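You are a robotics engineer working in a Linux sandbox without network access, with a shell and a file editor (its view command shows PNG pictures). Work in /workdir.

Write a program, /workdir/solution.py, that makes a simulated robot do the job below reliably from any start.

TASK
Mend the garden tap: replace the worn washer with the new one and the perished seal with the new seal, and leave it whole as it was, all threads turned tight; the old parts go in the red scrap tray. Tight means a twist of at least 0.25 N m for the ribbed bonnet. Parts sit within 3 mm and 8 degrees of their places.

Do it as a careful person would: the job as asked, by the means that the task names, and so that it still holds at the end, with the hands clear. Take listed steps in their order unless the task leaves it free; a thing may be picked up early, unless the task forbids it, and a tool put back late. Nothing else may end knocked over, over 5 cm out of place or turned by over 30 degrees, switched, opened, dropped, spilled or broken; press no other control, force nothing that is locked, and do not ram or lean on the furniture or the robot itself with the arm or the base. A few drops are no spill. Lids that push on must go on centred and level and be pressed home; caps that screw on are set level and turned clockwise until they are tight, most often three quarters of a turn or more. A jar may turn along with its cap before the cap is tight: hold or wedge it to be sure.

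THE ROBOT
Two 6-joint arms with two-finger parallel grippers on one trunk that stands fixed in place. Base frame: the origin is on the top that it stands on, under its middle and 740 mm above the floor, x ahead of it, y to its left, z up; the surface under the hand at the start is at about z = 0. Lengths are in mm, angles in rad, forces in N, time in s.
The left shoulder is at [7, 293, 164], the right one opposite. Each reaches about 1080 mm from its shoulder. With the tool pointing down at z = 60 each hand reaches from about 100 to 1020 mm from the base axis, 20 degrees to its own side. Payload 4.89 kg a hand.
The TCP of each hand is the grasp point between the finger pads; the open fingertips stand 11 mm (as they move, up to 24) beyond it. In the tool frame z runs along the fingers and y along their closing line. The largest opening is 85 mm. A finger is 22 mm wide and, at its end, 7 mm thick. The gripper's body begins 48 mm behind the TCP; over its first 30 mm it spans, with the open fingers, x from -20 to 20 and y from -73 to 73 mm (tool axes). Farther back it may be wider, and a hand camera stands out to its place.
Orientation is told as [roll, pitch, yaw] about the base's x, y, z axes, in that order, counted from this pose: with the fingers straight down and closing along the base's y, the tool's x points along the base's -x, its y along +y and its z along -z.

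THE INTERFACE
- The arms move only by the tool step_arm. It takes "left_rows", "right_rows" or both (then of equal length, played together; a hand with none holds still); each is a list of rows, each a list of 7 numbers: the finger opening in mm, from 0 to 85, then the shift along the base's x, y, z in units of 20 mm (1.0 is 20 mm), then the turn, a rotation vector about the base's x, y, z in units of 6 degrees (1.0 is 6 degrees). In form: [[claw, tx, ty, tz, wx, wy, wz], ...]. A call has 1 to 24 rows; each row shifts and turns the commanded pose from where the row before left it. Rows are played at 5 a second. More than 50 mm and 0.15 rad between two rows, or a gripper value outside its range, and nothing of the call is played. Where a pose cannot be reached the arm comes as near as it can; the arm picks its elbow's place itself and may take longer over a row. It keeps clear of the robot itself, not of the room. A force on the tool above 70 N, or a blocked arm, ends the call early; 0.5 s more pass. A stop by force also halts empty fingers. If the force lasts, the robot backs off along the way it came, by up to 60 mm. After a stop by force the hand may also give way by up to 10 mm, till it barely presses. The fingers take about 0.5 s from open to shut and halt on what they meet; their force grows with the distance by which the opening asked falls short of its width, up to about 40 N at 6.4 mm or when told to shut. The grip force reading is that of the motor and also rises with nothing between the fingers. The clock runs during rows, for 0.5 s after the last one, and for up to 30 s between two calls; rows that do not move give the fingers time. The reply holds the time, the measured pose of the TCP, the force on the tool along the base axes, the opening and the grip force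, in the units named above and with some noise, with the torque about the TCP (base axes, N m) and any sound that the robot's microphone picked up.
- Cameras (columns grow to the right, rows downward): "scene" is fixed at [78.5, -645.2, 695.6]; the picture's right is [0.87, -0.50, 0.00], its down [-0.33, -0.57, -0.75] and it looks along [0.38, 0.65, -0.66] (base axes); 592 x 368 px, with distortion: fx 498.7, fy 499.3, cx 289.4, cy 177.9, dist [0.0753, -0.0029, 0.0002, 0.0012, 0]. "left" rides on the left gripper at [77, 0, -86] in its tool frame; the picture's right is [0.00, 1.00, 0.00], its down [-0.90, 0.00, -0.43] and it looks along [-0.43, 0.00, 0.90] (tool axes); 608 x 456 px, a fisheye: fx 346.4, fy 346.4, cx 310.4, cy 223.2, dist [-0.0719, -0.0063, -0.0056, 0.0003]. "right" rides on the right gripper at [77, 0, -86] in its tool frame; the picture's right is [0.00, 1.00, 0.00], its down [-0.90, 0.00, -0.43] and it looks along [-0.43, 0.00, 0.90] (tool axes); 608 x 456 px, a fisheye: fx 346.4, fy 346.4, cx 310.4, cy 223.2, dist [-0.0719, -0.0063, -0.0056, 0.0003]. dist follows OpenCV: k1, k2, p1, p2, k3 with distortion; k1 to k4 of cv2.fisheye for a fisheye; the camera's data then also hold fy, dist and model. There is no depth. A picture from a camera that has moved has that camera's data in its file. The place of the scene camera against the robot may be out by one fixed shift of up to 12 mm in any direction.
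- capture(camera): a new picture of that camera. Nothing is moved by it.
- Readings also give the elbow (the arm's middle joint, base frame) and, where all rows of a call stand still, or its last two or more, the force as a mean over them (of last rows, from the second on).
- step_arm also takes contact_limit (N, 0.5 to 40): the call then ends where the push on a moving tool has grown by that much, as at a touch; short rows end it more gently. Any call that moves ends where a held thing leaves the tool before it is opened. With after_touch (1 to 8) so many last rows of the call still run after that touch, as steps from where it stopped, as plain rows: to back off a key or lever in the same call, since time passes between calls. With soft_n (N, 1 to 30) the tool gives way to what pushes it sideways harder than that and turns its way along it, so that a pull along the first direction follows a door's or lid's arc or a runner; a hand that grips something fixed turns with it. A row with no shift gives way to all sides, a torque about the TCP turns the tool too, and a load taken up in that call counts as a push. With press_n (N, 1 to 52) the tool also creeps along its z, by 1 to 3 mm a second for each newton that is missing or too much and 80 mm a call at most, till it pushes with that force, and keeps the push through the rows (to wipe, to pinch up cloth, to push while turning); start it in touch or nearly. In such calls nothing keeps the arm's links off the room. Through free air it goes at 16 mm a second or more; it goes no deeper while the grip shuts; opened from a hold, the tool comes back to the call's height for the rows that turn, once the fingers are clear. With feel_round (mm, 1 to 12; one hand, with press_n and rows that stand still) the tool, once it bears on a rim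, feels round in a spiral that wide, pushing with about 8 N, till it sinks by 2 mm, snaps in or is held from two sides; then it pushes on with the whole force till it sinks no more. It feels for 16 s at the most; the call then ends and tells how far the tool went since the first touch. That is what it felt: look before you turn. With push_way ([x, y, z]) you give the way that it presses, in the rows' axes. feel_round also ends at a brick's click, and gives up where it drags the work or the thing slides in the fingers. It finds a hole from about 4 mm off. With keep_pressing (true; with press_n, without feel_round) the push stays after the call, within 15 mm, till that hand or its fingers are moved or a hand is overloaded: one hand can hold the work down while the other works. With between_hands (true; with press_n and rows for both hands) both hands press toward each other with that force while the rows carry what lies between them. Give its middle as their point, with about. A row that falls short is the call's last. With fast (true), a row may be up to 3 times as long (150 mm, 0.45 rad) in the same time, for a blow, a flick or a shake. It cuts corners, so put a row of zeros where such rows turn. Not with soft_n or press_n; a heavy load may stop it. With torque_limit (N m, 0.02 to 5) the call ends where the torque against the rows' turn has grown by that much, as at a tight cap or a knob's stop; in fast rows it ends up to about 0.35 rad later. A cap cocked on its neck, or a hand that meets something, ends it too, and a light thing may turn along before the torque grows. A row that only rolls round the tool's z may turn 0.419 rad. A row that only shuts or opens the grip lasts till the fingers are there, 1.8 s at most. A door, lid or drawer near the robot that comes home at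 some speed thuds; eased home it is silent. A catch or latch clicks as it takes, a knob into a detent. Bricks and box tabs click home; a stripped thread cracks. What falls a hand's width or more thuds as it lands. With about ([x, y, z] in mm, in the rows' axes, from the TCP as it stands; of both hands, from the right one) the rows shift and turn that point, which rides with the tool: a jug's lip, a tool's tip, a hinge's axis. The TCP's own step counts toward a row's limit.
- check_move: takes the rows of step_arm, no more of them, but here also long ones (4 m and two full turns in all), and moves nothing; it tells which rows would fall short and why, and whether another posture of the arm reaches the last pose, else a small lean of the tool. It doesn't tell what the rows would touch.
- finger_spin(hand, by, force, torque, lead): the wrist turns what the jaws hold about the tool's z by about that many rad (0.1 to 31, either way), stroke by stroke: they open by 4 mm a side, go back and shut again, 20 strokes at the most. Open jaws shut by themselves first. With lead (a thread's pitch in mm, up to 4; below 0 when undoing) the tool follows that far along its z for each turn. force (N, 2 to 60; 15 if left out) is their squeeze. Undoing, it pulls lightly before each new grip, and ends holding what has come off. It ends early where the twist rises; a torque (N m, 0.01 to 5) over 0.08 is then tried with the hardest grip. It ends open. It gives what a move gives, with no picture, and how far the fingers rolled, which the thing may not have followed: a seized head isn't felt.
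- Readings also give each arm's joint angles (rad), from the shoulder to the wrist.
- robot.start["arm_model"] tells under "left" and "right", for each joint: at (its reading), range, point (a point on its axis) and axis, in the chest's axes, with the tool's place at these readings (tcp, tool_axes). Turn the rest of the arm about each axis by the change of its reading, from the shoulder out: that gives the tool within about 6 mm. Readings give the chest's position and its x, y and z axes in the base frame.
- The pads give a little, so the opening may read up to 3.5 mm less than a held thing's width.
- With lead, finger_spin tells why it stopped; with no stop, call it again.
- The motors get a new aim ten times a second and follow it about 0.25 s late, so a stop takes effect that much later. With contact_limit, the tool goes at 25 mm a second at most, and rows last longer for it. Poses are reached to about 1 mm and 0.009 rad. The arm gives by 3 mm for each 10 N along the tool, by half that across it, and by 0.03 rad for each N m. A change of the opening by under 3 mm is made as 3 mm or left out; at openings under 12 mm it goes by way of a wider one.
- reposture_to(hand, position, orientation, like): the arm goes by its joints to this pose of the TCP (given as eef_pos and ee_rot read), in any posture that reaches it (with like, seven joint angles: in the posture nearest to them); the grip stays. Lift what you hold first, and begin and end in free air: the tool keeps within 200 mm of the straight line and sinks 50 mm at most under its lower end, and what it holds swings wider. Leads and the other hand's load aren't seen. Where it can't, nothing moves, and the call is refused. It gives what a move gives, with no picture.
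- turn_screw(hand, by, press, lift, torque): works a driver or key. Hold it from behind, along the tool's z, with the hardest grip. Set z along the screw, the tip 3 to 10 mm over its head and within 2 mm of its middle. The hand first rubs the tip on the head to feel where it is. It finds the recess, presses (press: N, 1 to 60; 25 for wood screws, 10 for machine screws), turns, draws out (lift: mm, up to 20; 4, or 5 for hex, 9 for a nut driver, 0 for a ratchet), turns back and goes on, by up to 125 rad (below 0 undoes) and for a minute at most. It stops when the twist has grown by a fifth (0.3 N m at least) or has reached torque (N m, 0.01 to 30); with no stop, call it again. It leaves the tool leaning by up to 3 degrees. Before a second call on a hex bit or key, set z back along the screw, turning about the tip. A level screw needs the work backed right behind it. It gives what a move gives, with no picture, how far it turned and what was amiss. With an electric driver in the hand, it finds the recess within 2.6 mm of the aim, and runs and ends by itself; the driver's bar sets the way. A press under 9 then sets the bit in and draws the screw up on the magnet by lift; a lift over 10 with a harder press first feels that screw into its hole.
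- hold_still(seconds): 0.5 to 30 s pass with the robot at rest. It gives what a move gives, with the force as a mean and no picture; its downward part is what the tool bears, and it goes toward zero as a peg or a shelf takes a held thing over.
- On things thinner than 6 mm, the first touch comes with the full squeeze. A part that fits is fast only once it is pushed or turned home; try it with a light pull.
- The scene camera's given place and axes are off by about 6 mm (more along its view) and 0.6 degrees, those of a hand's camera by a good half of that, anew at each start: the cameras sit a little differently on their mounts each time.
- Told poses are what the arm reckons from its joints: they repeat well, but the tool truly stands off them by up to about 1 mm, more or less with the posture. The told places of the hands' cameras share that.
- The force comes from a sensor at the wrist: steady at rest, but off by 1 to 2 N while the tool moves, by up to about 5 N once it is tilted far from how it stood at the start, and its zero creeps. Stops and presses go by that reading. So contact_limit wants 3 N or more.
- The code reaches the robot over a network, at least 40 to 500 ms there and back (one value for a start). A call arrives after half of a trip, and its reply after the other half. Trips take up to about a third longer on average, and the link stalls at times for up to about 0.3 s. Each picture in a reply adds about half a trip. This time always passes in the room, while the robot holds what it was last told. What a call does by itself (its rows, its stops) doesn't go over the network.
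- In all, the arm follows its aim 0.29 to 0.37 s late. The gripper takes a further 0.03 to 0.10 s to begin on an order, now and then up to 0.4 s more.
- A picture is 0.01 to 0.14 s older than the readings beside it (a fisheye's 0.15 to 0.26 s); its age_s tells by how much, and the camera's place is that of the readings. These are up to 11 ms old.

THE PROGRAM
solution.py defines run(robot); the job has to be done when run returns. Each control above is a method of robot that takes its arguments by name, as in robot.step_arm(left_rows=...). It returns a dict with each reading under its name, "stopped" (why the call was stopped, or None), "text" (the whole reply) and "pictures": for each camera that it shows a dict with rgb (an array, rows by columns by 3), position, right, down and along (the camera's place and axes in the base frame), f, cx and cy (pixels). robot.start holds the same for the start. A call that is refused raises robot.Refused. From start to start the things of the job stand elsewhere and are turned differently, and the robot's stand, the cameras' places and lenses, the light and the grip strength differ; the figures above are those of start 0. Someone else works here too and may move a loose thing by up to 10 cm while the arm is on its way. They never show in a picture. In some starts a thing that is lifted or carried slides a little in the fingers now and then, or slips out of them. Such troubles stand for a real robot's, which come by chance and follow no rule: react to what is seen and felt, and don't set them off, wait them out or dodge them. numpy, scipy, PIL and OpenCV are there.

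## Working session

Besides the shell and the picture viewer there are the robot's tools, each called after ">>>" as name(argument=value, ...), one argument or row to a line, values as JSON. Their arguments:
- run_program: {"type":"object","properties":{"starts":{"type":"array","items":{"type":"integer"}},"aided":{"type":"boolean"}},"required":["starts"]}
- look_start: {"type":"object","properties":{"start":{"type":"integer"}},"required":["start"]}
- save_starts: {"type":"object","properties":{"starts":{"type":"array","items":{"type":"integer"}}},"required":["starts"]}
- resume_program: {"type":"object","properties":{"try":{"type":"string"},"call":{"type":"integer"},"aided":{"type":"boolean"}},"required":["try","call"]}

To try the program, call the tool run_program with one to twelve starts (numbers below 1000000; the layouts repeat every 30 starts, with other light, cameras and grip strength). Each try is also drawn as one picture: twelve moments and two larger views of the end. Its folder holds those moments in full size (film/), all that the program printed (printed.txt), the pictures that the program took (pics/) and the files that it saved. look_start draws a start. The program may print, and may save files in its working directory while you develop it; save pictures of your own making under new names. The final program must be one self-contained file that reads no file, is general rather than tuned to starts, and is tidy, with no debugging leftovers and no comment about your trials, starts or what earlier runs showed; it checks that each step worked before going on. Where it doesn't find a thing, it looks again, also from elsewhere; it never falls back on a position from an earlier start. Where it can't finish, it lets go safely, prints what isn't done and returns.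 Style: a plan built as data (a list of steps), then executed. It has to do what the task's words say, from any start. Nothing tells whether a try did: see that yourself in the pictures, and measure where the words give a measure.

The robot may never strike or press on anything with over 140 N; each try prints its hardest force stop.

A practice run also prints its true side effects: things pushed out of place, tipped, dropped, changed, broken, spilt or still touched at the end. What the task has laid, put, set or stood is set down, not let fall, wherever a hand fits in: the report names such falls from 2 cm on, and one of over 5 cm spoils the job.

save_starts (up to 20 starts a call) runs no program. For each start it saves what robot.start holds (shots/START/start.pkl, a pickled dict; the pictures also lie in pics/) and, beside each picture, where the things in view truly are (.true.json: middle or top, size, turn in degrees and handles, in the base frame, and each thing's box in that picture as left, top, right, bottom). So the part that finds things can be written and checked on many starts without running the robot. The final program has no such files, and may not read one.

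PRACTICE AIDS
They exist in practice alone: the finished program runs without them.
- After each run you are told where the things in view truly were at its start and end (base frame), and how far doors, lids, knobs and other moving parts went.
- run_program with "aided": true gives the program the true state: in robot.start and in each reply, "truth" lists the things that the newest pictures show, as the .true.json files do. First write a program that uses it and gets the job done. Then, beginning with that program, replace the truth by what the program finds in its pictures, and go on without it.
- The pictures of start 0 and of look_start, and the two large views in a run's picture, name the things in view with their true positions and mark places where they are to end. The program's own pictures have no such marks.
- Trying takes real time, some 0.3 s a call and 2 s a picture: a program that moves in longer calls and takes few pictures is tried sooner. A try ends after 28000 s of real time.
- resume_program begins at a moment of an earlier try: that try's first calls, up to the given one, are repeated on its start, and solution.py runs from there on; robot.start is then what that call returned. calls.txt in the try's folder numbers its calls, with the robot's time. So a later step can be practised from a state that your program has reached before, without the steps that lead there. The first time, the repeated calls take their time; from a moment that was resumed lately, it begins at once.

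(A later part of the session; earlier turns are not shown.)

```bash
cd /workdir; ls; cmp solution.py final_v4.py && echo same; ls runs | tail -30; wc -l src/*.py; df -h /workdir | tail -1
```

```text
__pycache__
dev
final_v4.py
mk.sh
pics
runs
shots
solution.py
src
src_v1
src_v2
src_v3
src_v4
start0
v
same
069_start342
069_start343
069_start345
069_start346
069_start351
069_start353
070_start348
070_start349
070_start352
070_start355
070_start356
070_start357
070_start359
070_start360
070_start366
070_start369
070_start371
070_start380
071_start390
071_start393
071_start396
071_start398
071_start399
071_start401
071_start404
071_start407
071_start410
071_start414
071_start418
071_start419
   187 src/a_hand.py
   365 src/b_view.py
    53 src/c_parts.py
    18 src/d1.py
   638 src/d_bench.py
   496 src/e_repair.py
    82 src/wrap.py
    11 src/x0.py
    31 src/x1.py
    36 src/x2.py
    17 src/x3.py
    19 src/x4.py
    36 src/x5.py
    19 src/x6.py
  2008 total
/dev/vda        252G  8.6G   73G  11% /
```

```bash
cd /workdir; cat mk.sh; cat x2.py; cat wrap.py; cat dev/lg.sh; cat dev/f.sh; cat dev/pm.py
```

```text
#!/bin/bash
# mk.sh [dev files...]: development build; mk.sh final: the clean program
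cd /workdir/src
if [ "$1" = final ]; then cat [a-f]_*.py > ../solution.py; else cat [a-f]_*.py "$@" wrap.py > ../solution.py; fi
python -m py_compile ../solution.py && python -m pyflakes ../solution.py 2>/dev/null | head
#!/bin/bash
# lg.sh run from-pattern lines : compact log
awk -v p="$2" -v n="$3" 'f==0 && $0~p {f=1} f==1 && n-->0' /workdir/runs/$1/log.txt | grep -v -e "check every row is in reach" -e "^> choose" -e "^> inspect" -e "^> free_spot" -e "^< over " | sed -e "s/stopped in row \([0-9]*\) (right hand): the force on the tool changed by as much as was asked; the commanded pose now /TOUCH \1/" -e "s/'contact_limit'/cl/" -e 's/, /,/g' -e 's/\[0\.0[0-9]*,-\?0\.0[0-9]*,/[~,/; s/\[-0\.0[0-9]*,-\?0\.0[0-9]*,/[~,/' | cut -c1-${4:-200}
#!/bin/bash
# keep only the named things of the PIC lines
python3 -c "
import sys,re
keep=sys.argv[1:]
for l in sys.stdin:
    if ' PIC ' in l:
        w=l.split(); l='  '+' '.join(w[:3]+[x for x in w[3:] if any(x.startswith(k) for k in keep)])+'\n'
    sys.stdout.write(l)" "$@"
import sys,cv2,pickle,numpy as np
# pm.py out cols scale [x0 y0 x1 y1] dir:ids ...   (pictures turned by 180 degrees)
a=sys.argv[1:]; out,cols,sc=a[0],int(a[1]),float(a[2]); a=a[3:]; box=None
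if ':' not in a[0]: box=list(map(int,a[:4])); a=a[4:]
ims=[]
for spec in a:
    d,ids=spec.split(':')
    for i in ids.split(','):
        for k in (range(int(i.split('-')[0]),int(i.split('-')[1])+1) if '-' in i else [int(i)]):
            try: im=pickle.load(open(f'/workdir/runs/{d}/p{k:03d}.pkl','rb'))['pic']['rgb'][::-1,::-1,::-1]
            except FileNotFoundError: continue
            if box: im=im[box[1]:box[3],box[0]:box[2]]
            im=cv2.resize(np.ascontiguousarray(im),None,fx=sc,fy=sc,interpolation=cv2.INTER_CUBIC if sc>1 else cv2.INTER_AREA)
            cv2.putText(im,f'{d.split("start")[-1]}:{k}',(3,14),0,0.5,(0,255,255),1); ims.append(im)
while len(ims)%cols: ims.append(np.zeros_like(ims[0]))
cv2.imwrite(out,np.vstack([np.hstack(ims[i:i+cols]) for i in range(0,len(ims),cols)]))cat: x2.py: No such file or directory
cat: wrap.py: No such file or directory
```

```bash
cd /workdir; cat src/a_hand.py src/b_view.py
```

```text
"""Mends the garden tap with the right arm and its camera.

Lengths are in mm, angles in rad, forces in N. The tap is stripped from the top down, the old
washer and seal go to the scrap tray, the new ones go in, and the tap is closed again.
"""
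from dataclasses import dataclass, replace
from itertools import chain, product

import cv2
import numpy as np
from scipy import ndimage
from scipy.optimize import least_squares
from scipy.spatial.transform import Rotation

AHEAD, LEFT, UP = np.eye(3)
LEVEL = (AHEAD, LEFT)


class Trouble(Exception):
    """A step did not work."""


# ------------------------------------------------------------------------------------ geometry

def unit(angle):
    return np.array([np.cos(angle), np.sin(angle), 0.0])


def bearing(vector):
    return np.arctan2(vector[1], vector[0])


def at(point, z):
    return np.array([point[0], point[1], z], float)


def apart(first, second):
    """The distance between two points as seen from above."""
    return np.hypot(first[0] - second[0], first[1] - second[1])


def wrap(angle, period=2 * np.pi):
    return (angle + period / 2) % period - period / 2


def leaning(lean):
    """The rotation about a level axis that a two-number lean stands for."""
    return Rotation.from_rotvec([lean[0], lean[1], 0.0])


def lean_of(axis):
    """The lean that takes the upright to this axis."""
    side = np.cross(UP, axis)[:2]
    size = np.linalg.norm(side)
    return side * np.arctan2(size, axis[2]) / size if size > 1e-9 else np.array([np.pi * (axis[2] < 0), 0.0])


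def tilt_of(axis):
    return np.linalg.norm(lean_of(axis))


def tipped(towards, angle):
    """The upright, tipped by an angle towards a level direction."""
    return UP * np.cos(angle) + towards * np.sin(angle)


def pose(point, yaw, axis=UP):
    """A hand pose: x, y, z, the roll about the fingers, and the lean of the wrist over them."""
    return np.array([*point, yaw, *lean_of(axis)], float)


def turn_of(where):
    return leaning(where[4:]) * Rotation.from_rotvec(UP * where[3])


def pose_from(point, turn, near_yaw):
    axis = turn.apply(UP)
    yaw = (leaning(lean_of(axis)).inv() * turn).as_rotvec()[2]
    return pose(point, near_yaw + wrap(yaw - near_yaw), axis)


def shifted(where, shift, roll=0.0):
    return where + np.array([*shift, roll, 0.0, 0.0])


def at_height(where, z):
    return shifted(where, UP * (z - where[2]))


def line(start, goal, step=45.0, swing=0.14):
    """Poses from start to goal, at most step mm and swing rad apart."""
    span = goal - start
    turn = max(100 * (turn_of(where + span / 100) * turn_of(where).inv()).magnitude()
               for where in (start, start + span / 2, goal))
    count = int(np.ceil(max(np.linalg.norm(span[:3]) / step, turn / swing, 1) - 1e-6))
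    return [start + span * k / count for k in range(1, count + 1)]


def block(origin, way, ends, half_width, heights):
    """Points on the edges of a box that runs along a level direction."""
    return np.array([at(origin + along * unit(way) + across * unit(way + np.pi / 2), z) for z in heights
                     for along in np.linspace(*ends, 7) for across in np.linspace(-half_width, half_width, 3)])


def fingertip(opening):
    """How far the fingertips stand beyond the TCP."""
    return np.interp(opening, [8, 20, 38, 45, 60, 85], [24.6, 24.1, 22.8, 21.7, 19.0, 11.0])


# ---------------------------------------------------------------------------------------- arm

class Hand:
    """One arm: keeps its commanded pose (aim) and turns poses into rows."""

    def __init__(self, robot, side):
        self.robot, self.side = robot, side
        self.aim = np.zeros(6)
        self.read(robot.start, trust=1.0)
        self.opening = min(85.0, self.width)

    def read(self, reply, trust):
        """Takes in a reply; trust is how far the aim is drawn to the measured pose."""
        self.stopped, self.text = reply["stopped"], reply["text"]
        self.width = reply[f"{self.side}_width"]
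        self.force = np.array(reply[f"{self.side}_wrist_force"])
        self.torque = np.array(reply[f"{self.side}_torque"])
        self.point = np.array(reply[f"{self.side}_eef_pos"])
        self.turn = Rotation.from_euler("xyz", reply[f"{self.side}_ee_rot"])
        self.pose = pose_from(self.point, self.turn, self.aim[3])
        self.aim = self.aim + trust * (self.pose - self.aim)

    def rows(self, poses):
        rows, last = [], self.aim
        for where in poses:
            turn = (turn_of(where) * turn_of(last).inv()).as_rotvec() / np.radians(6)
            rows.append([float(v) for v in (self.opening, *(where[:3] - last[:3]) / 20, *turn)])
            last = where
        return {f"{self.side}_rows": rows}

    def play(self, poses, free=False, **options):
        """Runs a row for each pose and tells whether it got to the last; free: it ends touching nothing."""
        heard = ""
        for first in range(0, len(poses), 24):
            part, yaw = poses[first:first + 24], self.aim[3]
            reply = self.robot.step_arm(**self.rows(part), **options)
            short = bool(reply["stopped"]) or "out of reach" in reply["text"]
            self.aim = np.array(part[-1], float)
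            if short:
                self.aim[3] = (yaw + self.aim[3]) / 2
            self.read(reply, trust=1.0 if short else 0.5 if free else 0.0)
            self.text = heard = heard + self.text
            if short:
                return False
        return True

    def move(self, goal, step=45.0, swing=0.14, rest=0, **options):
        return self.play(line(self.aim, goal, step, swing) + [goal] * rest, **options)

    def lift(self, height, step=45.0, **options):
        return self.move(shifted(self.aim, UP * height), step, **options)

    def roll(self, angle, rise=0.0, swing=0.39, **options):
        return self.move(shifted(self.aim, UP * rise, angle), swing=swing, **options)

    def touches(self, goal, step=2.0, limit=3.0):
        """Moves gently towards a pose and tells whether it met something."""
        self.move(goal, step, contact_limit=limit)
        return bool(self.stopped)

    def grip(self, opening, rows=2):
        self.opening = opening
        self.play([self.aim] * rows)

    def reaches(self, *waypoints):
        poses = [self.aim]
        for goal in waypoints:
            poses += line(poses[-1], goal, step=400.0, swing=1.0)
        return "fall short" not in self.robot.check_move(**self.rows(poses[1:]))["text"]

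    def fingers(self):
        """The corners of both fingers, which hide what lies behind them."""
        inner, tip = self.width / 2, fingertip(self.width)
        corners = np.array(list(product((-11.5, 11.5), (inner - 0.5, inner + 9), (-tip - 0.5, 30))))
        return [self.point + self.turn.apply(corners * [1, side, 1]) for side in (1, -1)]

    def picture(self):
        return self.robot.capture(camera=self.side)["pictures"][self.side]


# ------------------------------------------------------------------------------------- vision

ROUND = np.array([unit(angle) for angle in np.arange(12) * np.pi / 6])


class View:
    """One picture of the hand's camera, balanced so that the bench is neutral grey.

    fingers, woods and reds are point sets whose convex hulls hold the fingers, the wooden things and the tray."""

    def __init__(self, picture, mount, fingers, woods, reds):
        self.picture, self.fingers, self.woods, self.reds = picture, fingers, woods, reds
        self.lens = (np.array([picture["f"], picture["fy"]]), np.array([picture["cx"], picture["cy"]]))
        self.remount(mount)
        raw = cv2.GaussianBlur(picture["rgb"].astype(np.float32), (0, 0), 0.7)
        top, low = raw.max(axis=2), raw.min(axis=2)
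        plain = (top > 0.5 * np.percentile(top, 80)) & (top - low < 0.3 * top) & (top < 250)
        plain[:len(plain) // 8] = plain[-len(plain) // 3:] = False
        self.rgb = raw / np.median(raw[plain] if plain.any() else raw.reshape(-1, 3), axis=0)
        self.light = self.rgb.max(axis=2)
        self.scale = self.light + 0.15
        red, green, blue = np.moveaxis(self.rgb, 2, 0)
        self.redness = (red - green - 0.8 * np.maximum(green - blue, 0)) / self.scale
        self.masks = {}

    def remount(self, mount):
        """Applies a correction of the camera's mount: a shift and a turn in its own axes."""
        told = np.array([self.picture[key] for key in ("right", "down", "along")], float).T
        self.origin = np.array(self.picture["position"]) + told @ mount[:3]
        self.axes = told @ Rotation.from_rotvec(mount[3:]).as_matrix()

    def bend(self, angle):
        return angle * np.polyval([*self.picture["dist"][::-1], 1.0], angle * angle)

    def project(self, points):
        local = (np.asarray(points, float) - self.origin) @ self.axes
        side = np.maximum(np.hypot(local[..., 0], local[..., 1]), 1e-9)
        angle = np.arctan2(side, local[..., 2])
        bent = np.where(angle < 1.2, self.bend(angle), angle)
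        return local[..., :2] * (bent / side)[..., None] * self.lens[0] + self.lens[1]

    def on_level(self, pixels, z):
        """The points at height z that these pixels show."""
        flat = (np.asarray(pixels, float) - self.lens[1]) / self.lens[0]
        bent = np.maximum(np.linalg.norm(flat, axis=-1, keepdims=True), 1e-9)
        angles = np.linspace(0, 1.2, 400)
        angle = np.interp(bent, self.bend(angles), angles)
        rays = np.concatenate([flat / bent * np.sin(angle), np.cos(angle)], axis=-1) @ self.axes.T
        return self.origin + rays * (z - self.origin[2]) / np.minimum(rays[..., 2:], -1e-3)

    def read(self, image, points):
        pixels = self.project(points)
        return ndimage.map_coordinates(np.float32(image), [pixels[..., 1], pixels[..., 0]], order=0)

    def shows(self, colour, points):
        """Which of the points fall on this colour."""
        return self.read(self.mask(colour), points) > 0

    def shows_bore(self, middle):
        """Whether a level face is much darker at its middle than further out."""
        inner, outer = (np.median(self.read(self.light, middle + radius * ROUND)) for radius in (2, 12))
        return inner < 0.6 * outer

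    def covered(self, pieces):
        return draw(self, pieces, (0, 0, *self.light.shape[::-1])) > 0

    def blobs(self, colour, but=()):
        """The outlines of this colour's patches, without what these pieces cover."""
        mask = self.mask(colour) & ~grow(self.covered(but), 2)
        joined = cv2.morphologyEx(np.uint8(mask), cv2.MORPH_CLOSE, np.ones((3, 3)))
        outlines = cv2.findContours(joined, cv2.RETR_EXTERNAL, cv2.CHAIN_APPROX_NONE)[0]
        return [outline[:, 0] for outline in outlines if len(outline) > 16]

    def mask(self, colour):
        if colour not in self.masks:
            self.masks[colour] = self.classify(colour)
        return self.masks[colour]

    def classify(self, colour):
        """The pixels that are red, blue, green, dark, warm, brass, dull or bare."""
        red, green, blue = np.moveaxis(self.rgb, 2, 0)
        if colour == "red":
            return self.redness > 0.17
        if colour == "blue":
            return (blue - green) / self.scale > 0.13
        if colour == "green":
            return ((green - red) / self.scale > 0.06) & (green > blue)
        if colour == "dark":
            return self.light < 0.4
        if colour == "bare":
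            return self.bare()
        return {"warm": self.warm, "brass": self.brass, "dull": self.dull}[colour](red, green, blue)

    def warm(self, red, green, blue):
        """Wood or brass."""
        around = cv2.medianBlur(np.uint8(np.clip(self.light * 100, 0, 255)), 61) / 100
        glare = (self.light > 1.2 * np.maximum(around, 0.8)) & (red > 1.02 * blue)
        yellow = (red + green) / 2 - blue > 0.2 * self.scale
        return (ndimage.binary_fill_holes(yellow) & (self.light > 1.0) | yellow | glare) & (self.redness < 0.17)

    def brass(self, red, green, blue):
        """Whatever is warm; in front of wood, only what is of a deeper colour than that, or shines."""
        brass, depth = self.mask("warm").copy(), (red - blue) / (red + 0.05)
        for wood in (grow(self.covered([piece]), 3) & brass for piece in self.woods):
            if wood.any():
                deep = depth > np.percentile(depth[wood], 35) + 0.12
                shine = grow(deep, 5) & (green > 1.35 * np.percentile(green[wood & ~deep], 80))
                brass &= ~wood | (cv2.morphologyEx(np.uint8(deep | shine), cv2.MORPH_CLOSE, np.ones((5, 5))) > 0)
        return brass

    def dull(self, red, green, blue):
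        """The grey-brown of perished rubber."""
        warmth = (red - blue) / (self.light + 0.1)
        around = cv2.medianBlur(np.uint8(np.clip(warmth * 200 + 50, 0, 255)), 25) / 200 - 0.25
        thin = (np.abs(warmth - around) > 0.06) & (ndimage.gaussian_gradient_magnitude(warmth, 1.0) < 0.035)
        dull = (warmth > 0.08) & (warmth < 0.29) & (red > green) & (self.light > 0.25)
        dull = dull & thin | ndimage.binary_opening(dull, np.ones((4, 4)))
        on_red = (cv2.medianBlur(np.uint8(self.mask("red")), 41) > 0) & ndimage.binary_fill_holes(self.mask("red"))
        return np.where(on_red, (self.redness < 0.33) & (red > green), dull)

    def bare(self):
        """Wide stretches without colour or edges: the bench itself."""
        plain = self.light - self.rgb.min(axis=2) < 0.2 * self.scale
        edges = ndimage.gaussian_gradient_magnitude(np.log(self.scale), 1.2) > 0.022
        regions, _ = ndimage.label(~grow(edges | ~plain | (self.light < 0.22), 5))
        sizes = np.bincount(regions.ravel())
        return grow((sizes > 0.04 * regions.size)[regions] & (regions > 0), 6)


class Lathe:
    """A turned part, given by its outline: (radius, height over its foot); rests: the tilts it can lie at."""

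    give = 2.2

    def __init__(self, colour, outline, rests=(0.0,)):
        self.colour, self.outline, self.rests = colour, np.array(outline, float), rests
        self.radius, self.height = self.outline.max(axis=0)

    def rise(self, tilt):
        """The height of the foot over what the part rests on."""
        return max(*self.outline @ [np.sin(tilt), -np.cos(tilt)], 0.0)

    def guesses(self, views, spot, floor):
        """Feet and axes of the ways in which the part may rest at a spot."""
        for tilt in self.rests:
            for way in np.arange(12 if 0.1 < tilt < 3.0 else 1) * np.pi / 6:
                axis = tipped(unit(way), tilt)
                yield at(spot - self.height / 2 * axis, floor + self.rise(tilt)), axis

    def pieces(self, foot, axis, eye):
        """Point sets whose convex hulls make up the part."""
        rim = leaning(lean_of(axis)).apply([unit(a) for a in np.arange(32) * np.pi / 16])
        circles = foot + self.outline[:, None, :1] * rim + self.outline[:, None, 1:] * axis
        return np.concatenate([circles[:-1], circles[1:]], axis=1)


class Ring:
    """A round seal; its foot is its centre."""

    middle, cord, radius, height, give, rests = 16.8, 2.2, 19.0, 0.0, 4.2, (0.0,)

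    def __init__(self, colour):
        self.colour = colour

    def rise(self, tilt):
        return self.cord + self.middle * np.sin(tilt)

    def guesses(self, views, spot, floor):
        """For the ring lying flat or leaning, the centres near a spot that put most of its cord on its colour."""
        centres = at(spot, 0.0) + np.mgrid[-36:37:2, -36:37:2, floor / 2 + 2:floor / 2 + 21:4.5].reshape(3, -1).T
        for axis in [UP] + [tipped(way, tilt) for way in ROUND[::2] for tilt in (0.45, 1.0)]:
            spokes = leaning(lean_of(axis)).apply(ROUND)
            hits = sum(weight * view.shows(self.colour, centres[:, None] + radius * spokes).sum(axis=1)
                       for view in views for radius, weight in [(11.0, -0.5), (self.middle, 1.0), (23.0, -0.5)])
            yield centres[np.argmax(hits)], axis

    def pieces(self, foot, axis, eye):
        cord = foot + self.middle * leaning(lean_of(axis)).apply([unit(a) for a in np.arange(25) * np.pi / 12])
        sight = (eye - foot) / np.linalg.norm(eye - foot)
        disc = self.cord * leaning(lean_of(sight)).apply(ROUND)
        circles = cord[:, None] + disc
        return np.concatenate([circles[:-1], circles[1:]], axis=1)


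def draw(view, pieces, box):
    """How much of each pixel in the box the pieces cover."""
    left, top, right, bottom = box
    fine = np.zeros((3 * (bottom - top), 3 * (right - left)), np.uint8)
    for piece in pieces:
        corners = ((view.project(piece) - [left, top]) * 3 + 1) * 16
        cv2.fillConvexPoly(fine, cv2.convexHull(np.int32(np.round(corners))), 255, shift=4)
    return cv2.resize(fine, (right - left, bottom - top), interpolation=cv2.INTER_AREA) / np.float32(255)


def thickest(outline):
    """The pixel that lies deepest inside an outline."""
    inside = cv2.fillPoly(np.zeros(outline.max(axis=0)[::-1] + 2, np.uint8), [outline], 1)
    depth = ndimage.distance_transform_edt(inside)
    return np.unravel_index(np.argmax(depth), depth.shape)[::-1]


def grow(mask, pixels):
    return cv2.dilate(np.uint8(mask), cv2.getStructuringElement(cv2.MORPH_ELLIPSE, (2 * pixels + 1,) * 2)) > 0


class Window:
    """The piece of a view round a shape: its pixels of the shape's colour, and those that tell anything."""

    def __init__(self, view, shape, foot, axis, hidden, margin):
        self.view, self.shape = view, shape
        pixels = view.project(shape.pieces(foot, axis, view.origin)).reshape(-1, 2)
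        low = np.maximum(pixels.min(axis=0) - margin, 0).astype(int)
        high = np.minimum(pixels.max(axis=0) + margin, view.light.shape[::-1]).astype(int)
        self.box, self.usable = (*low, *high), bool(np.all(high - low >= 2 * margin))
        if self.usable:
            inside = np.s_[low[1]:high[1], low[0]:high[0]]
            unknown = grow(view.mask("dark")[inside], 1) | (draw(view, [*view.fingers, *hidden], self.box) > 0)
            self.colour = view.mask(shape.colour)[inside]
            if shape.colour == "brass":
                unknown |= view.mask("red")[inside] & grow(self.colour, 2)
            if shape.colour == "red":
                tray = grow(draw(view, view.reds, self.box) > 0, 3)
                self.colour, unknown = self.colour & ~tray, unknown | tray
            self.known = self.colour | ~unknown

    def cover(self, foot, axis):
        return draw(self.view, self.shape.pieces(foot, axis, self.view.origin), self.box)

    def terms(self, here, nudged, blur):
        """Blurred images: the change with each nudge, the change with a swelling, and the misfit."""
        cover = self.cover(*here)
        foreign = self.colour & ~grow(cover > 0.5, int(3 * blur + 2))
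        weight = self.known & ~grow(foreign, int(3 * blur + 3))
        images = [self.cover(*ahead) - self.cover(*back) for ahead, back in nudged]
        images += [cv2.dilate(cover, cv2.getStructuringElement(cv2.MORPH_ELLIPSE, (3, 3))) - cover, self.colour - cover]
        return np.array([cv2.GaussianBlur(image * weight, (0, 0), blur).ravel() for image in images], float)

    def tally(self, foot, axis):
        inside = self.cover(foot, axis) > 0.5
        band = grow(inside, 7) & ~grow(inside, 3) & self.known
        shown = inside & self.known
        either = shown | grow(inside, 7) & self.colour
        counted = (inside, shown, shown & grow(self.colour, 1), band, band & ~self.colour, shown & self.colour, either)
        return np.array([np.sum(pixels) for pixels in counted])


class Fit:
    """The pose in which a shape covers the pixels of its colour best, in one view or several.

    The shape may move along `shifts` and turn about `tilts`; `hidden` are pieces that may cover it.
    seen: the share of it that can show; score: the share of that which has its colour;
    alone: the share of its surroundings which has not; overlap: how far shape and colour coincide."""

    def __init__(self, views, shape, foot, axis=UP, shifts=LEVEL, tilts=(), hidden=(), blurs=(3.0, 1.2)):
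        self.views, self.shape, self.shifts, self.tilts = views, shape, shifts, tilts
        self.foot, self.axis = np.array(foot, float), np.array(axis, float)
        windows = [Window(view, shape, self.foot, self.axis, hidden, 9 + 4 * blurs[0]) for view in views]
        windows = [window for window in windows if window.usable]
        if windows and len(shifts) + len(tilts):
            for blur in blurs:
                self.descend(windows, blur)
        tallies = [window.tally(self.foot, self.axis) for window in windows]
        inside, shown, coloured, band, clear, both, either = sum(tallies, np.zeros(7))
        self.seen, self.alone, self.overlap = shown / max(inside, 1), clear / max(band, 1), both / max(either, 1)
        self.score = coloured / shown if self.seen > 0.2 else 0.0

    def moved(self, step):
        """Foot and axis after a step, all of whose numbers are in mm."""
        half = self.shape.height / 2
        turn = sum((s * t for s, t in zip(step[len(self.shifts):], self.tilts)), np.zeros(3))
        axis = Rotation.from_rotvec(turn / max(half, self.shape.radius)).apply(self.axis)
        return self.foot + half * (self.axis - axis) + sum(s * d for s, d in zip(step, self.shifts)), axis

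    def descend(self, windows, blur):
        """Gauss-Newton steps; one more unknown takes up the swelling of blurred colour."""
        count = len(self.shifts) + len(self.tilts)
        pixel = np.linalg.norm(self.foot - self.views[0].origin) / self.views[0].lens[0][0]
        for _ in range(12):
            nudged = [(self.moved(nudge), self.moved(-nudge)) for nudge in np.eye(count) * pixel / 2]
            terms = np.hstack([window.terms((self.foot, self.axis), nudged, blur) for window in windows])
            normal = terms[:-1] @ terms[:-1].T
            damping = 3e-4 * np.trace(normal) / count + 0.02
            step = np.linalg.solve(normal + damping * np.eye(count + 1), terms[:-1] @ terms[-1])[:count]
            step *= min(1.0, 3 * blur / max(np.abs(step).max(), 1e-9))
            self.foot, self.axis = self.moved(step * pixel)
            if np.abs(step).max() < 0.04 * blur:
                break

    @property
    def middle(self):
        return self.foot + self.axis * self.shape.height / 2

    @property
    def tilt(self):
        return tilt_of(self.axis)

    @property
    def merit(self):
        return self.score * self.alone


def candidates(view, shape, z):
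    """Fits of the shape, standing at height z, to each patch of its colour and about its size."""
    fits = []
    for outline in view.blobs(shape.colour):
        foot = at(view.on_level(outline.mean(axis=0), z + shape.height / 3), z)
        model = view.project(shape.pieces(foot, UP, view.origin)).reshape(-1, 2)
        areas = [cv2.contourArea(cv2.convexHull(np.float32(points))) for points in (outline, model)]
        if 0.55 * areas[1] < areas[0] < 1.3 * areas[1] + 1.5 * len(outline) and apart(foot, view.origin) < 500:
            fit = Fit([view], shape, foot)
            if fit.score > 0.88 and fit.alone > 0.85 and fit.seen > 0.7:
                fits.append(fit)
    return fits


def agreed(fits, within):
    """The place that most views agree on; printed look-alikes shift from view to view."""
    groups = [[other for other in fits if apart(other.foot, fit.foot) < within] for fit in fits]
    best = max(groups, key=lambda group: sum(fit.merit - 0.6 for fit in group), default=[])
    return np.median([fit.foot for fit in best], axis=0) if len(best) >= 2 else None


def board_heading(views, centre, ends, half_width):
    """The direction of a wooden board that runs between two distances from the centre."""
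    def outline(margin):
        along = np.linspace(ends[0] - margin, ends[1] + margin, 25)
        across = np.linspace(-half_width - margin, half_width + margin, 12)
        return np.array([*product(along, across[[0, -1]]), *product(along[[0, -1]], across)])

    angles, scores = np.radians(np.arange(-180, 180)), 0.0
    frames = np.array([[unit(a), unit(a + np.pi / 2)] for a in angles])
    for view in views:
        for margin in (-5, -3, -1, 1, 3, 5):
            scores = scores - np.sign(margin) * view.shows("warm", centre + outline(margin) @ frames).mean(axis=1)
    return angles[np.argmax(ndimage.gaussian_filter1d(scores, 2, mode="wrap"))]


def tray_in(view):
    """The middle of the red tray and the direction of its long side, if all of it shows."""
    for outline in view.blobs("red"):
        rim = np.float32(view.on_level(outline, TRAY_RIM - 3)[:, :2])
        middle, sides, angle = cv2.minAreaRect(rim)
        if np.allclose(sorted(sides), [92, 132], atol=11) and cv2.contourArea(rim) > 0.85 * np.prod(sides):
            return at(middle, TRAY_FLOOR), np.radians(angle + 90 * (sides[0] < sides[1]))
    return None


def calibrate(fits, mount):
    """The camera's mount and the place of a part that was fitted in several views."""
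    pixels = [fit.views[0].project(fit.middle) for fit in fits]
    z = fits[0].middle[2]

    def misfit(values):
        errors = [values[:3] / 3.0, values[3:6] / 0.006]
        for fit, pixel in zip(fits, pixels):
            fit.views[0].remount(values[:6])
            errors.append((fit.views[0].project(at(values[6:], z)) - pixel) / 0.4)
        return np.concatenate(errors)

    guess = np.concatenate([mount, np.median([fit.foot[:2] for fit in fits], axis=0)])
    best = least_squares(misfit, guess, x_scale=[1, 1, 1, 0.003, 0.003, 0.003, 1, 1], loss="soft_l1", f_scale=2.0).x
    misfit(best)
    return best[:6], at(best[6:], 0.0)
```

```bash
cd /workdir; cat src/c_parts.py; sed -n 1,330p src/d_bench.py
```

```text
# -------------------------------------------------------------------------------------- parts

TRAY_RIM, TRAY_FLOOR = 22.0, 4.0
BOBBIN_PLATE, BOBBIN_SEAT, BOBBIN_TOP = 8.0, 21.0, 22.0
BOARD_ENDS, BOARD_HALF_WIDTH, BOARD_TOP = (-76.0, 132.0), 40.0, 10.0
SEAL_SEAT, NECK_RIM = 90.0, 102.0
LEAD = 2.0 / (2 * np.pi)   # the bonnet's travel for each rad
TIGHT = 0.42               # the twist (N m) that the bonnet is tightened to
FLAT = np.pi / 6           # the angle between two flats of the bobbin
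OFF_NECK = 4.2             # how far the old seal is drawn aside as it is tipped on the neck
NIP = 11.8                 # how far from the tap's axis it is then nipped
NECK = Lathe("brass", [(14, NECK_RIM - 4), (14, NECK_RIM), (4.5, NECK_RIM), (4.5, NECK_RIM + 20)])
BODY = Lathe("brass", [(19, 48), (19, 88), (14, 88), (14, NECK_RIM)])
WHEEL = Lathe("blue", [(8, 0), (20.3, 7.5), (20.3, 20), (17.5, 22.5)], (0.0, np.pi / 2, np.pi))
BONNET = Lathe("brass", [(17, 0), (18.3, 3), (18.3, 14), (17.5, 16), (13, 24), (13, 37)], (0.0, np.pi / 2, 1.87, np.pi))
SPINDLE = Lathe("brass", [(9.5, 0), (10, 1), (10, 8), (6.5, 8), (6.5, 43), (6, 43), (6, 60.5)], (0.0, 1.66))
WASHER = [(9.5, 3), (9.5, 7), (4, 7), (4, 33)], (0.0, 1.78)


@dataclass(eq=False)
class Part:
    """A loose part of the tap: how it is held, and where it is."""

    name: str
    shape: object
    grip: float          # the TCP's height over its foot when it is held upright
    waist: float         # where along its axis it is gripped when it has toppled
    width: float         # the jaws' opening on it
    opening: float       # the jaws' opening round it
    seat: float          # its foot's height in the whole tap
    loose: float         # its foot's height when it merely lies in the tap
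    place: str = "tap"   # or "hand", "bench", "tray", "lost"
    twist: float = 0.0   # how far it has been turned since it sat in the tap

    def __post_init__(self):
        self.foot, self.axis = self.seat * UP, UP

    @property
    def toppled(self):
        return isinstance(self.shape, Lathe) and tilt_of(self.axis) > 0.3


def tap_parts():
    parts = [Part("handwheel", WHEEL, 22.7, 18, 40.5, 60, 140.5, 142.0),
             Part("bonnet", BONNET, 24.6, 16, 38.0, 56, 92.4, 99.9),
             Part("spindle", SPINDLE, 55.5, 32, 12.5, 32, 94.5, 94.5),
             Part("worn washer", Lathe("green", *WASHER), 44.5, 24, 7.9, 24, 88.0, 88.0),
             Part("new washer", Lathe("brass", *WASHER), 44.5, 24, 7.9, 24, 88.0, 88.0, "bench"),
             Part("old seal", Ring("dull"), 26.0, 0, 6.2, 18, SEAL_SEAT, 98.0),
             Part("new seal", Ring("red"), 26.0, 0, 6.2, 18, SEAL_SEAT, 98.0, "bench")]
    return {part.name: part for part in parts}


# -------------------------------------------------------------------------------------- bench

CELL = 4.0
GRID = np.moveaxis(np.mgrid[0:680:CELL, -560:480:CELL, 0:1][..., 0], 0, -1)
VANTAGES = [((330, -190), 0.0), ((190, -170), 0.0), ((200, 130), 0.0), ((330, 110), 0.0)]
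MORE_VANTAGES = [((300, -60), 3.0), ((320, -330), 0.0), ((260, -160), -1.6), ((280, 60), 1.6), ((450, -40), 0.0)]
OVERHEAD, LEAFLET_TOP = 330.0, 275.0
LEAN_CAMERA_UP, LEAN_CAMERA_DOWN = 1.0, 0.7


def sample(chart, points):
    cells = (np.asarray(points)[..., :2] - GRID[0, 0, :2]) / CELL
    return ndimage.map_coordinates(chart, np.moveaxis(np.atleast_2d(cells), -1, 0), order=1, mode="nearest")


def sideways(lean, yaw):
    """How much a hand leans along the line on which its fingers close."""
    return (lean @ unit(yaw + np.pi / 2)) ** 2


def hand_balls(goal, opening):
    """Spheres (x, y, z, radius) that hold the hand and its camera in a pose."""
    half = opening / 2
    finger = [(0, half + 4, 10 - fingertip(opening), 10), (0, half + 7, 5, 13),
              (0, half + 18, 30, 15), (0, half / 2 + 36, 60, 19)]
    body = [(0, 0, 75, 35), (0, 0, 125, 45), (-45, 0, 105, 25), (-77, 0, 98, 28)]
    balls = np.array(finger + [(x, -y, z, radius) for x, y, z, radius in finger] + body, float)
    return np.column_stack([goal[:3] + turn_of(goal).apply(balls[:, :3]), balls[:, 3]])


def arm_balls(goal, base):
    """Spheres that hold the wrist's links and the forearm when the hand is in a pose."""
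    axis = leaning(goal[4:]).apply(UP)
    wrist = goal[:3] + 224 * axis
    hinge = unit(bearing(wrist - base) + np.arccos(min(133 / apart(wrist, base), 1.0)))
    link = np.cross(hinge, axis)
    joint = wrist - 100 * link / np.linalg.norm(link)
    end = joint - 133 * hinge
    span = at(base, 164.0) - end
    bend = np.arccos(np.clip((span @ span + 392 ** 2 - 425 ** 2) / (2 * 392 * np.linalg.norm(span)), -1, 1))
    forearm = Rotation.from_rotvec(hinge * bend).apply(span / np.linalg.norm(span))
    centres = [wrist - 50 * axis, wrist, joint, (joint + end) / 2, end, end + 80 * forearm, end + 160 * forearm]
    return np.column_stack([centres, [50, 62, 62, 55, 62, 48, 48]])


class Bench:
    """What is known of the bench, and how the hand gets about and looks at things."""

    def __init__(self, robot):
        self.robot = robot
        self.hand = Hand(robot, "right")
        self.base = at(robot.start["arm_model"]["right"]["point"][0], 0.0)
        self.parts = tap_parts()
        self.mount = np.zeros(6)
        self.tap = self.heading = self.home = self.across = self.tray = self.tray_way = self.bobbin = None
        self.free = self.room = None
        self.held = self.held_foot = self.held_axis = None
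        self.balked = []

    # -- what stands where

    def on_tap(self, part):
        """Whether the part is in the tap, or was dropped over it and has not been seen since."""
        return part.place == "tap" or part.place == "lost" and part.foot[2] > 60

    def lose(self, part, point):
        """Notes that a part went astray near a point; if that is by the tap, it may have fallen into it."""
        part.place, part.axis = "lost", UP
        part.foot = at(self.tap, part.loose) if apart(point, self.tap) < 48 else at(point, 0.0)

    def tap_top(self):
        tops = [part.foot[2] + part.shape.height for part in self.parts.values() if self.on_tap(part)]
        return max(tops + [NECK_RIM + 6])

    def cruise(self):
        """The height at which fingers and load pass over the tap."""
        return self.tap_top() + 22.0 + max(26.0, self.held.grip + 4 if self.held else 0.0)

    def floor_at(self, point):
        """The height of what a thing rests on at this point."""
        def within(middle, way, reach):
            return np.all(np.abs(np.array([unit(way), unit(way + np.pi / 2)]) @ (point - middle)) < reach)

        if apart(point, self.bobbin) < 12:
            return BOBBIN_TOP
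        if within(self.tray, self.tray_way, (63, 43)):
            return TRAY_FLOOR
        board = self.tap + np.mean(BOARD_ENDS) * unit(self.heading)
        return BOARD_TOP if within(board, self.heading, (np.ptp(BOARD_ENDS) / 2, BOARD_HALF_WIDTH)) else 0.0

    def on_bobbin(self, part):
        """Whether a part is on the bobbin, or rests so high that the bobbin must have been moved there."""
        floor = self.floor_at(part.foot)
        return floor == BOBBIN_TOP or part.foot[2] - part.shape.rise(tilt_of(part.axis)) > floor + 12

    def backdrops(self):
        """Pieces that hold the wooden things, and the tray."""
        if self.bobbin is None:
            return [], []
        board = block(self.tap, self.heading, BOARD_ENDS, BOARD_HALF_WIDTH, (0, BOARD_TOP))
        tray = block(self.tray, self.tray_way, (-66, 66), 46, (0, TRAY_RIM))
        return [board, at(self.bobbin, BOBBIN_PLATE / 2) + 45 * ROUND], [tray]

    def clutter(self, but):
        """Pieces that hold the tap and all parts but one."""
        pieces = [*BODY.pieces(self.tap, UP, None), block(self.tap, self.heading, (-68, 0), 9, (34, 80)),
                  block(self.tap, self.heading, (0, 110), 13, (56, 84))]
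        for part in self.parts.values():
            if part is not but and part.place not in ("lost", "hand"):
                pieces += list(part.shape.pieces(part.foot, part.axis, at(part.foot, OVERHEAD)))
        return pieces

    def obstacles(self, but):
        """Spheres that hold the tap, the edges of board and tray, the bobbin block and all parts but one."""
        balls = [(*at(self.tap, z), 22) for z in np.arange(20, self.tap_top() - 15, 12)]
        balls += [(*at(self.tap + d * unit(self.heading), z), 18) for d in range(-55, 111, 15) for z in (30, 68)]
        along, across = unit(self.tray_way), unit(self.tray_way + np.pi / 2)
        rim = [*product(np.linspace(-64, 64, 14), (-44, 44)), *product((-64, 64), range(-40, 41, 10))]
        balls += [(*at(self.tray + a * along + b * across, TRAY_RIM - 5), 5) for a, b in rim]
        if but.foot[2] < 60 and self.floor_at(but.foot) != BOARD_TOP:
            along, across = unit(self.heading), (BOARD_HALF_WIDTH - 5) * unit(self.heading + np.pi / 2)
            edges = product(np.arange(*BOARD_ENDS, 10) + 4, (1, -1))
            balls += [(*at(self.tap + a * along + b * across, 5), 5) for a, b in edges]
        if apart(but.foot, self.bobbin) > 20:
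            balls.append((*at(self.bobbin, -12), 40))
        for part in self.parts.values():
            if apart(part.foot, but.foot) > 8 and part.place in ("bench", "tray") and isinstance(part.shape, Lathe):
                heights = np.arange(5, part.shape.height, 15)
                balls += [(*(part.foot + part.axis * height), part.shape.radius) for height in heights]
        return np.array(balls, float)

    def chart(self, views):
        """Maps how far each point of the bench is from anything (free) and from anything tall (room)."""
        def votes(colour):
            return np.sum([view.shows(colour, GRID) for view in views], axis=0)

        lit = np.sum([view.read(~view.mask("dark"), GRID) for view in views], axis=0)
        behind = GRID[..., 0] > self.tap[0] + 70
        leaflet = ndimage.binary_opening(votes("bare") <= lit / 2, np.ones((11, 11))) & behind
        bare = (votes("bare") > 0) & ~leaflet
        self.free = CELL * ndimage.distance_transform_edt(bare)
        along = (GRID - self.tap) @ unit(self.heading)
        board = (np.abs(along - 32) < 115) & (np.abs((GRID - self.tap) @ unit(self.heading + np.pi / 2)) < 55)
        tray = grow(ndimage.binary_opening(votes("red") > lit / 2, np.ones((7, 7))), 5)
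        islands, _ = ndimage.label(ndimage.binary_opening(~bare & ~board & ~tray, iterations=2, border_value=1))
        coast = np.unique([*islands[0], *islands[-1], *islands[:, 0], *islands[:, -1]])
        tall = np.isin(islands, coast[coast > 0])
        self.room = CELL * (ndimage.distance_transform_edt(~tall) - ndimage.distance_transform_edt(tall))

    # -- reach and clearance

    def mid_yaw(self, point):
        """The yaw in the middle of the wrist's range over this point."""
        return bearing(point - self.base) - np.arcsin(min(127.0 / apart(point, self.base), 0.9))

    def yaws(self, point, first=0.0, every=np.pi / 12):
        """The yaws that the wrist has over a point, out of those that are so far apart."""
        yaws = first + every * np.arange(-40, 41)
        return yaws[np.abs(yaws - self.mid_yaw(point)) < 2.85]

    def lean_at(self, point):
        """Close to the arm's base the wrist has to lean outwards."""
        return tipped(unit(bearing(point - self.base)), np.clip((248.0 - apart(point, self.base)) / 242.0, 0.0, 0.6))

    def gaps(self, balls, part):
        """How far each sphere is from the tall things and from everything but one part."""
        obstacles = self.obstacles(part)
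        low = (np.linalg.norm(balls[..., None, :3] - obstacles[:, :3], axis=-1) - obstacles[:, 3]).min(axis=-1)
        tall = np.maximum(sample(self.room, balls) + 0.25 * balls[..., 2], balls[..., 2] - LEAFLET_TOP)
        return np.minimum(low, tall) - balls[..., 3]

    def crowding(self, goals, part):
        """For each pose of the hand at work on a part, how close the hand and the arm come to other things."""
        hand = self.gaps(np.array([hand_balls(goal, self.hand.opening) for goal in goals]), part)
        balls = np.array([arm_balls(goal, self.base) for goal in goals])
        arm = np.minimum(np.where(balls[..., 0] > 280, self.gaps(balls, part), np.inf), balls[..., 2] - balls[..., 3])
        tight = np.maximum(16.0 - hand, 0.0) ** 2 + 20 * np.maximum(2.0 - hand, 0.0) ** 2
        return tight.sum(axis=1) + 40 * np.sum(np.maximum(15.0 - arm, 0.0) ** 2, axis=1)

    def balks(self, goal):
        """How often a grip has failed with the fingers placed much as in this pose."""
        turns = [(turn_of(goal).inv() * turn_of(other)).as_matrix() for other in self.balked if apart(goal, other) < 25]
        return sum(turn[1, 1] ** 2 + turn[2, 2] ** 2 > 1.8 for turn in turns)

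    def choose(self, options, part):
        """Of options, each a penalty and one pose or more, the first pose of the best that is in reach."""
        crowding = iter(self.crowding([goal for _, *goals in options for goal in goals], part))
        costs = [penalty + 2500 * self.balks(goals[0]) + sum(next(crowding) for _ in goals)
                 for penalty, *goals in options]
        for _, *goals in (options[index] for index in np.argsort(costs)[:40]):
            if all(self.hand.reaches(*self.route(goal), shifted(goal, -6 * UP)) for goal in goals):
                return goals[0]
        if part is not self.held:
            part.place, self.balked = "lost", [goals[0], goals[0]]
        raise Trouble(f"no pose for the {part.name} is in reach")

    def route(self, goal):
        """Waypoints: up, across and down, and over the top of anything tall on the way."""
        start = self.hand.aim
        if apart(goal, start) < 15 and np.abs(goal[3:] - start[3:]).max() < 0.3:
            return [goal]
        height = self.cruise()
        if self.room is not None:
            room = sample(self.room, np.linspace(start, goal, 30))
            height = OVERHEAD if room.min() < min(30.0, room[0] - 5, room[-1] - 5) else height
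        return [at_height(end, height) for end in (start, goal) if end[2] < height - 1] + [goal]

    # -- moving

    def go(self, goal, rest=1):
        poses = [self.hand.aim]
        for corner in self.route(goal):
            only_rolls = np.abs(np.delete(corner - poses[-1], 3) * [1, 1, 1, 100, 100]).max() < 0.8
            poses += line(poses[-1], corner, swing=0.39 if only_rolls else 0.14)
        arrived = self.hand.play(poses[1:] + [goal] * rest, free=True)
        self.check_hold()
        if not arrived and (self.hand.stopped or np.linalg.norm(self.hand.point - goal[:3]) > 3):
            raise Trouble("the arm did not get there")

    def align(self, goal):
        """Goes to a pose and takes out what is left of the arm's own error."""
        self.go(goal)
        for _ in range(2):
            if apart(self.hand.point, goal) > 0.45:
                self.hand.aim[:2] = self.hand.point[:2]
                self.hand.move(goal, rest=1)

    def descend(self, goal, limit=3.0, slow=12.0):
        """Comes down to a pose, slowly at the end; tells whether it met something on the way."""
        way = goal[:3] - self.hand.aim[:3]
        near = shifted(goal, -way * min(1.0, slow / max(np.linalg.norm(way), 1e-6)))
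        self.hand.play(line(self.hand.aim, near, step=5.0) + line(near, goal, step=1.5), contact_limit=limit)
        self.check_hold()
        return bool(self.hand.stopped)

    def rise(self):
        if self.hand.aim[2] < self.cruise():
            self.go(at_height(self.hand.aim, self.cruise()), rest=0)

    def check_hold(self):
        """Notices when the held part has slipped; if the jaws have caught it anew, it is set down."""
        part, hand = self.held, self.hand
        least = part.width - part.shape.give - 1 if part else 0.0
        if part and (hand.width < least or "left the tool" in hand.text):
            foot = self.in_hand()[0]
            hand.grip(0.0)
            if hand.width < least:
                self.held = None
                self.lose(part, foot)
                if hand.width > 2.5:
                    self.descend(at_height(hand.aim, 20.0))
                hand.grip(part.opening)
                raise Trouble(f"the {part.name} slipped out of the fingers")

    def in_hand(self):
        """Where the held part's foot is, and its axis."""
        foot, axis = self.hand.turn.apply([self.held_foot, self.held_axis])
        return self.hand.point + foot, axis

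    # -- looking

    def look(self):
        return View(self.hand.picture(), self.mount, self.hand.fingers(), *self.backdrops())

    def views_from(self, vantages):
        """Goes to one high place after another and yields what is seen there."""
        for point, yaw in vantages:
            self.rise()
            self.hand.opening = self.hand.opening if self.held else 85.0
            goal = pose(at(point, OVERHEAD), yaw)
            if self.hand.reaches(*self.route(goal)):
                self.go(goal)
                yield self.look()

    def views_round(self, spot, part):
        """Close views of a spot from up to three sides."""
        self.rise()
        self.hand.opening = self.hand.opening if self.held else 70.0
        lean, views = self.lean_at(spot), []
        height = self.cruise() if self.held or apart(spot, self.tap) < 150 else 135.0
        point = at(spot, 0.0) + height * lean / lean[2]
        goals = np.array([pose(point, yaw, lean) for yaw in self.yaws(spot, every=np.pi / 3)])
        crowding = self.crowding(goals, part)
        goals = goals[crowding < crowding.min() + 150]
        for goal in goals[::len(goals) // 5 + 1][:3][::1 if self.hand.aim[3] < np.median(goals[:, 3]) else -1]:
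            if self.hand.reaches(*self.route(goal)):
                self.go(goal)
                views.append(self.look())
        return views

    def on_bench(self, view, spot):
        """Whether something that shows at a spot is on the bench, and not on the leaflet or the robot."""
        if spot[0] < self.tap[0]:
            return sample(self.room, spot)[0] > 0 or np.mean(view.shows("bare", spot + 45 * ROUND)) > 0.6
        sight = np.linspace(spot, view.origin, 30)
        return sample(self.room, sight[(sight[:, 2] < LEAFLET_TOP) & (sight[:, 0] >= self.tap[0])]).min() > 0

    def strays(self, view, part, perch=0.0):
        """The spots where a view shows something unaccounted for, of the part's colour and about its size."""
        size, spots = np.hypot(2 * part.shape.radius, 0.7 * part.shape.height), []
        for outline in view.blobs(part.shape.colour, self.clutter(part)):
            middle, radius = cv2.minEnclosingCircle(np.float32(view.on_level(outline, perch + 12)[:, :2]))
            touching = isinstance(part.shape, Lathe) and 1.7 * size < 2 * radius < 3.2 * size
            middle = view.on_level(thickest(outline), perch + 12) if touching else middle
            fits = touching or 0.5 * size < 2 * radius < 1.7 * size
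            if fits and apart(middle, view.origin) < 450 and self.on_bench(view, at(middle, 0.0)):
                spots.append(at(middle, 0.0))
        return spots

    def recognise(self, views, part, spot, perch=0.0):
        """The fit of a part that rests near a spot, on the bench or caught at about the height perch, or None."""
        shape, hidden = part.shape, self.clutter(part)
        strays = filter(None, (self.strays(view, part, perch) for view in views))
        near = [min(spots, key=lambda stray: apart(stray, spot)) for spots in strays]
        near = [stray for stray in near if apart(stray, spot) < 45]
        if not views or not near and isinstance(shape, Lathe):
            return None
        spot = np.median(near or [spot], axis=0)
        guesses = shape.guesses(views, spot, perch or self.floor_at(spot))
        fits = [Fit(views, shape, foot, axis, LEVEL, (UP,), hidden, blurs=(4.0,)) for foot, axis in guesses]
        fit = max(fits, key=lambda fit: fit.overlap)
        if isinstance(shape, Ring) or perch or fit.overlap < 0.7:
            fit = Fit(views, shape, fit.foot, fit.axis, (*LEVEL, UP), (*LEVEL, UP), hidden, blurs=(5.0, 3.0, 1.5))
        else:
            fit = Fit(views, shape, fit.foot, fit.axis, LEVEL, (UP,), hidden, blurs=(2.0, 1.2))
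        plain = fit.merit > 0.72 and fit.overlap > 0.55
        partial = fit.alone > 0.92 and fit.seen > 0.5 and fit.overlap > 0.3
        if perch:
```

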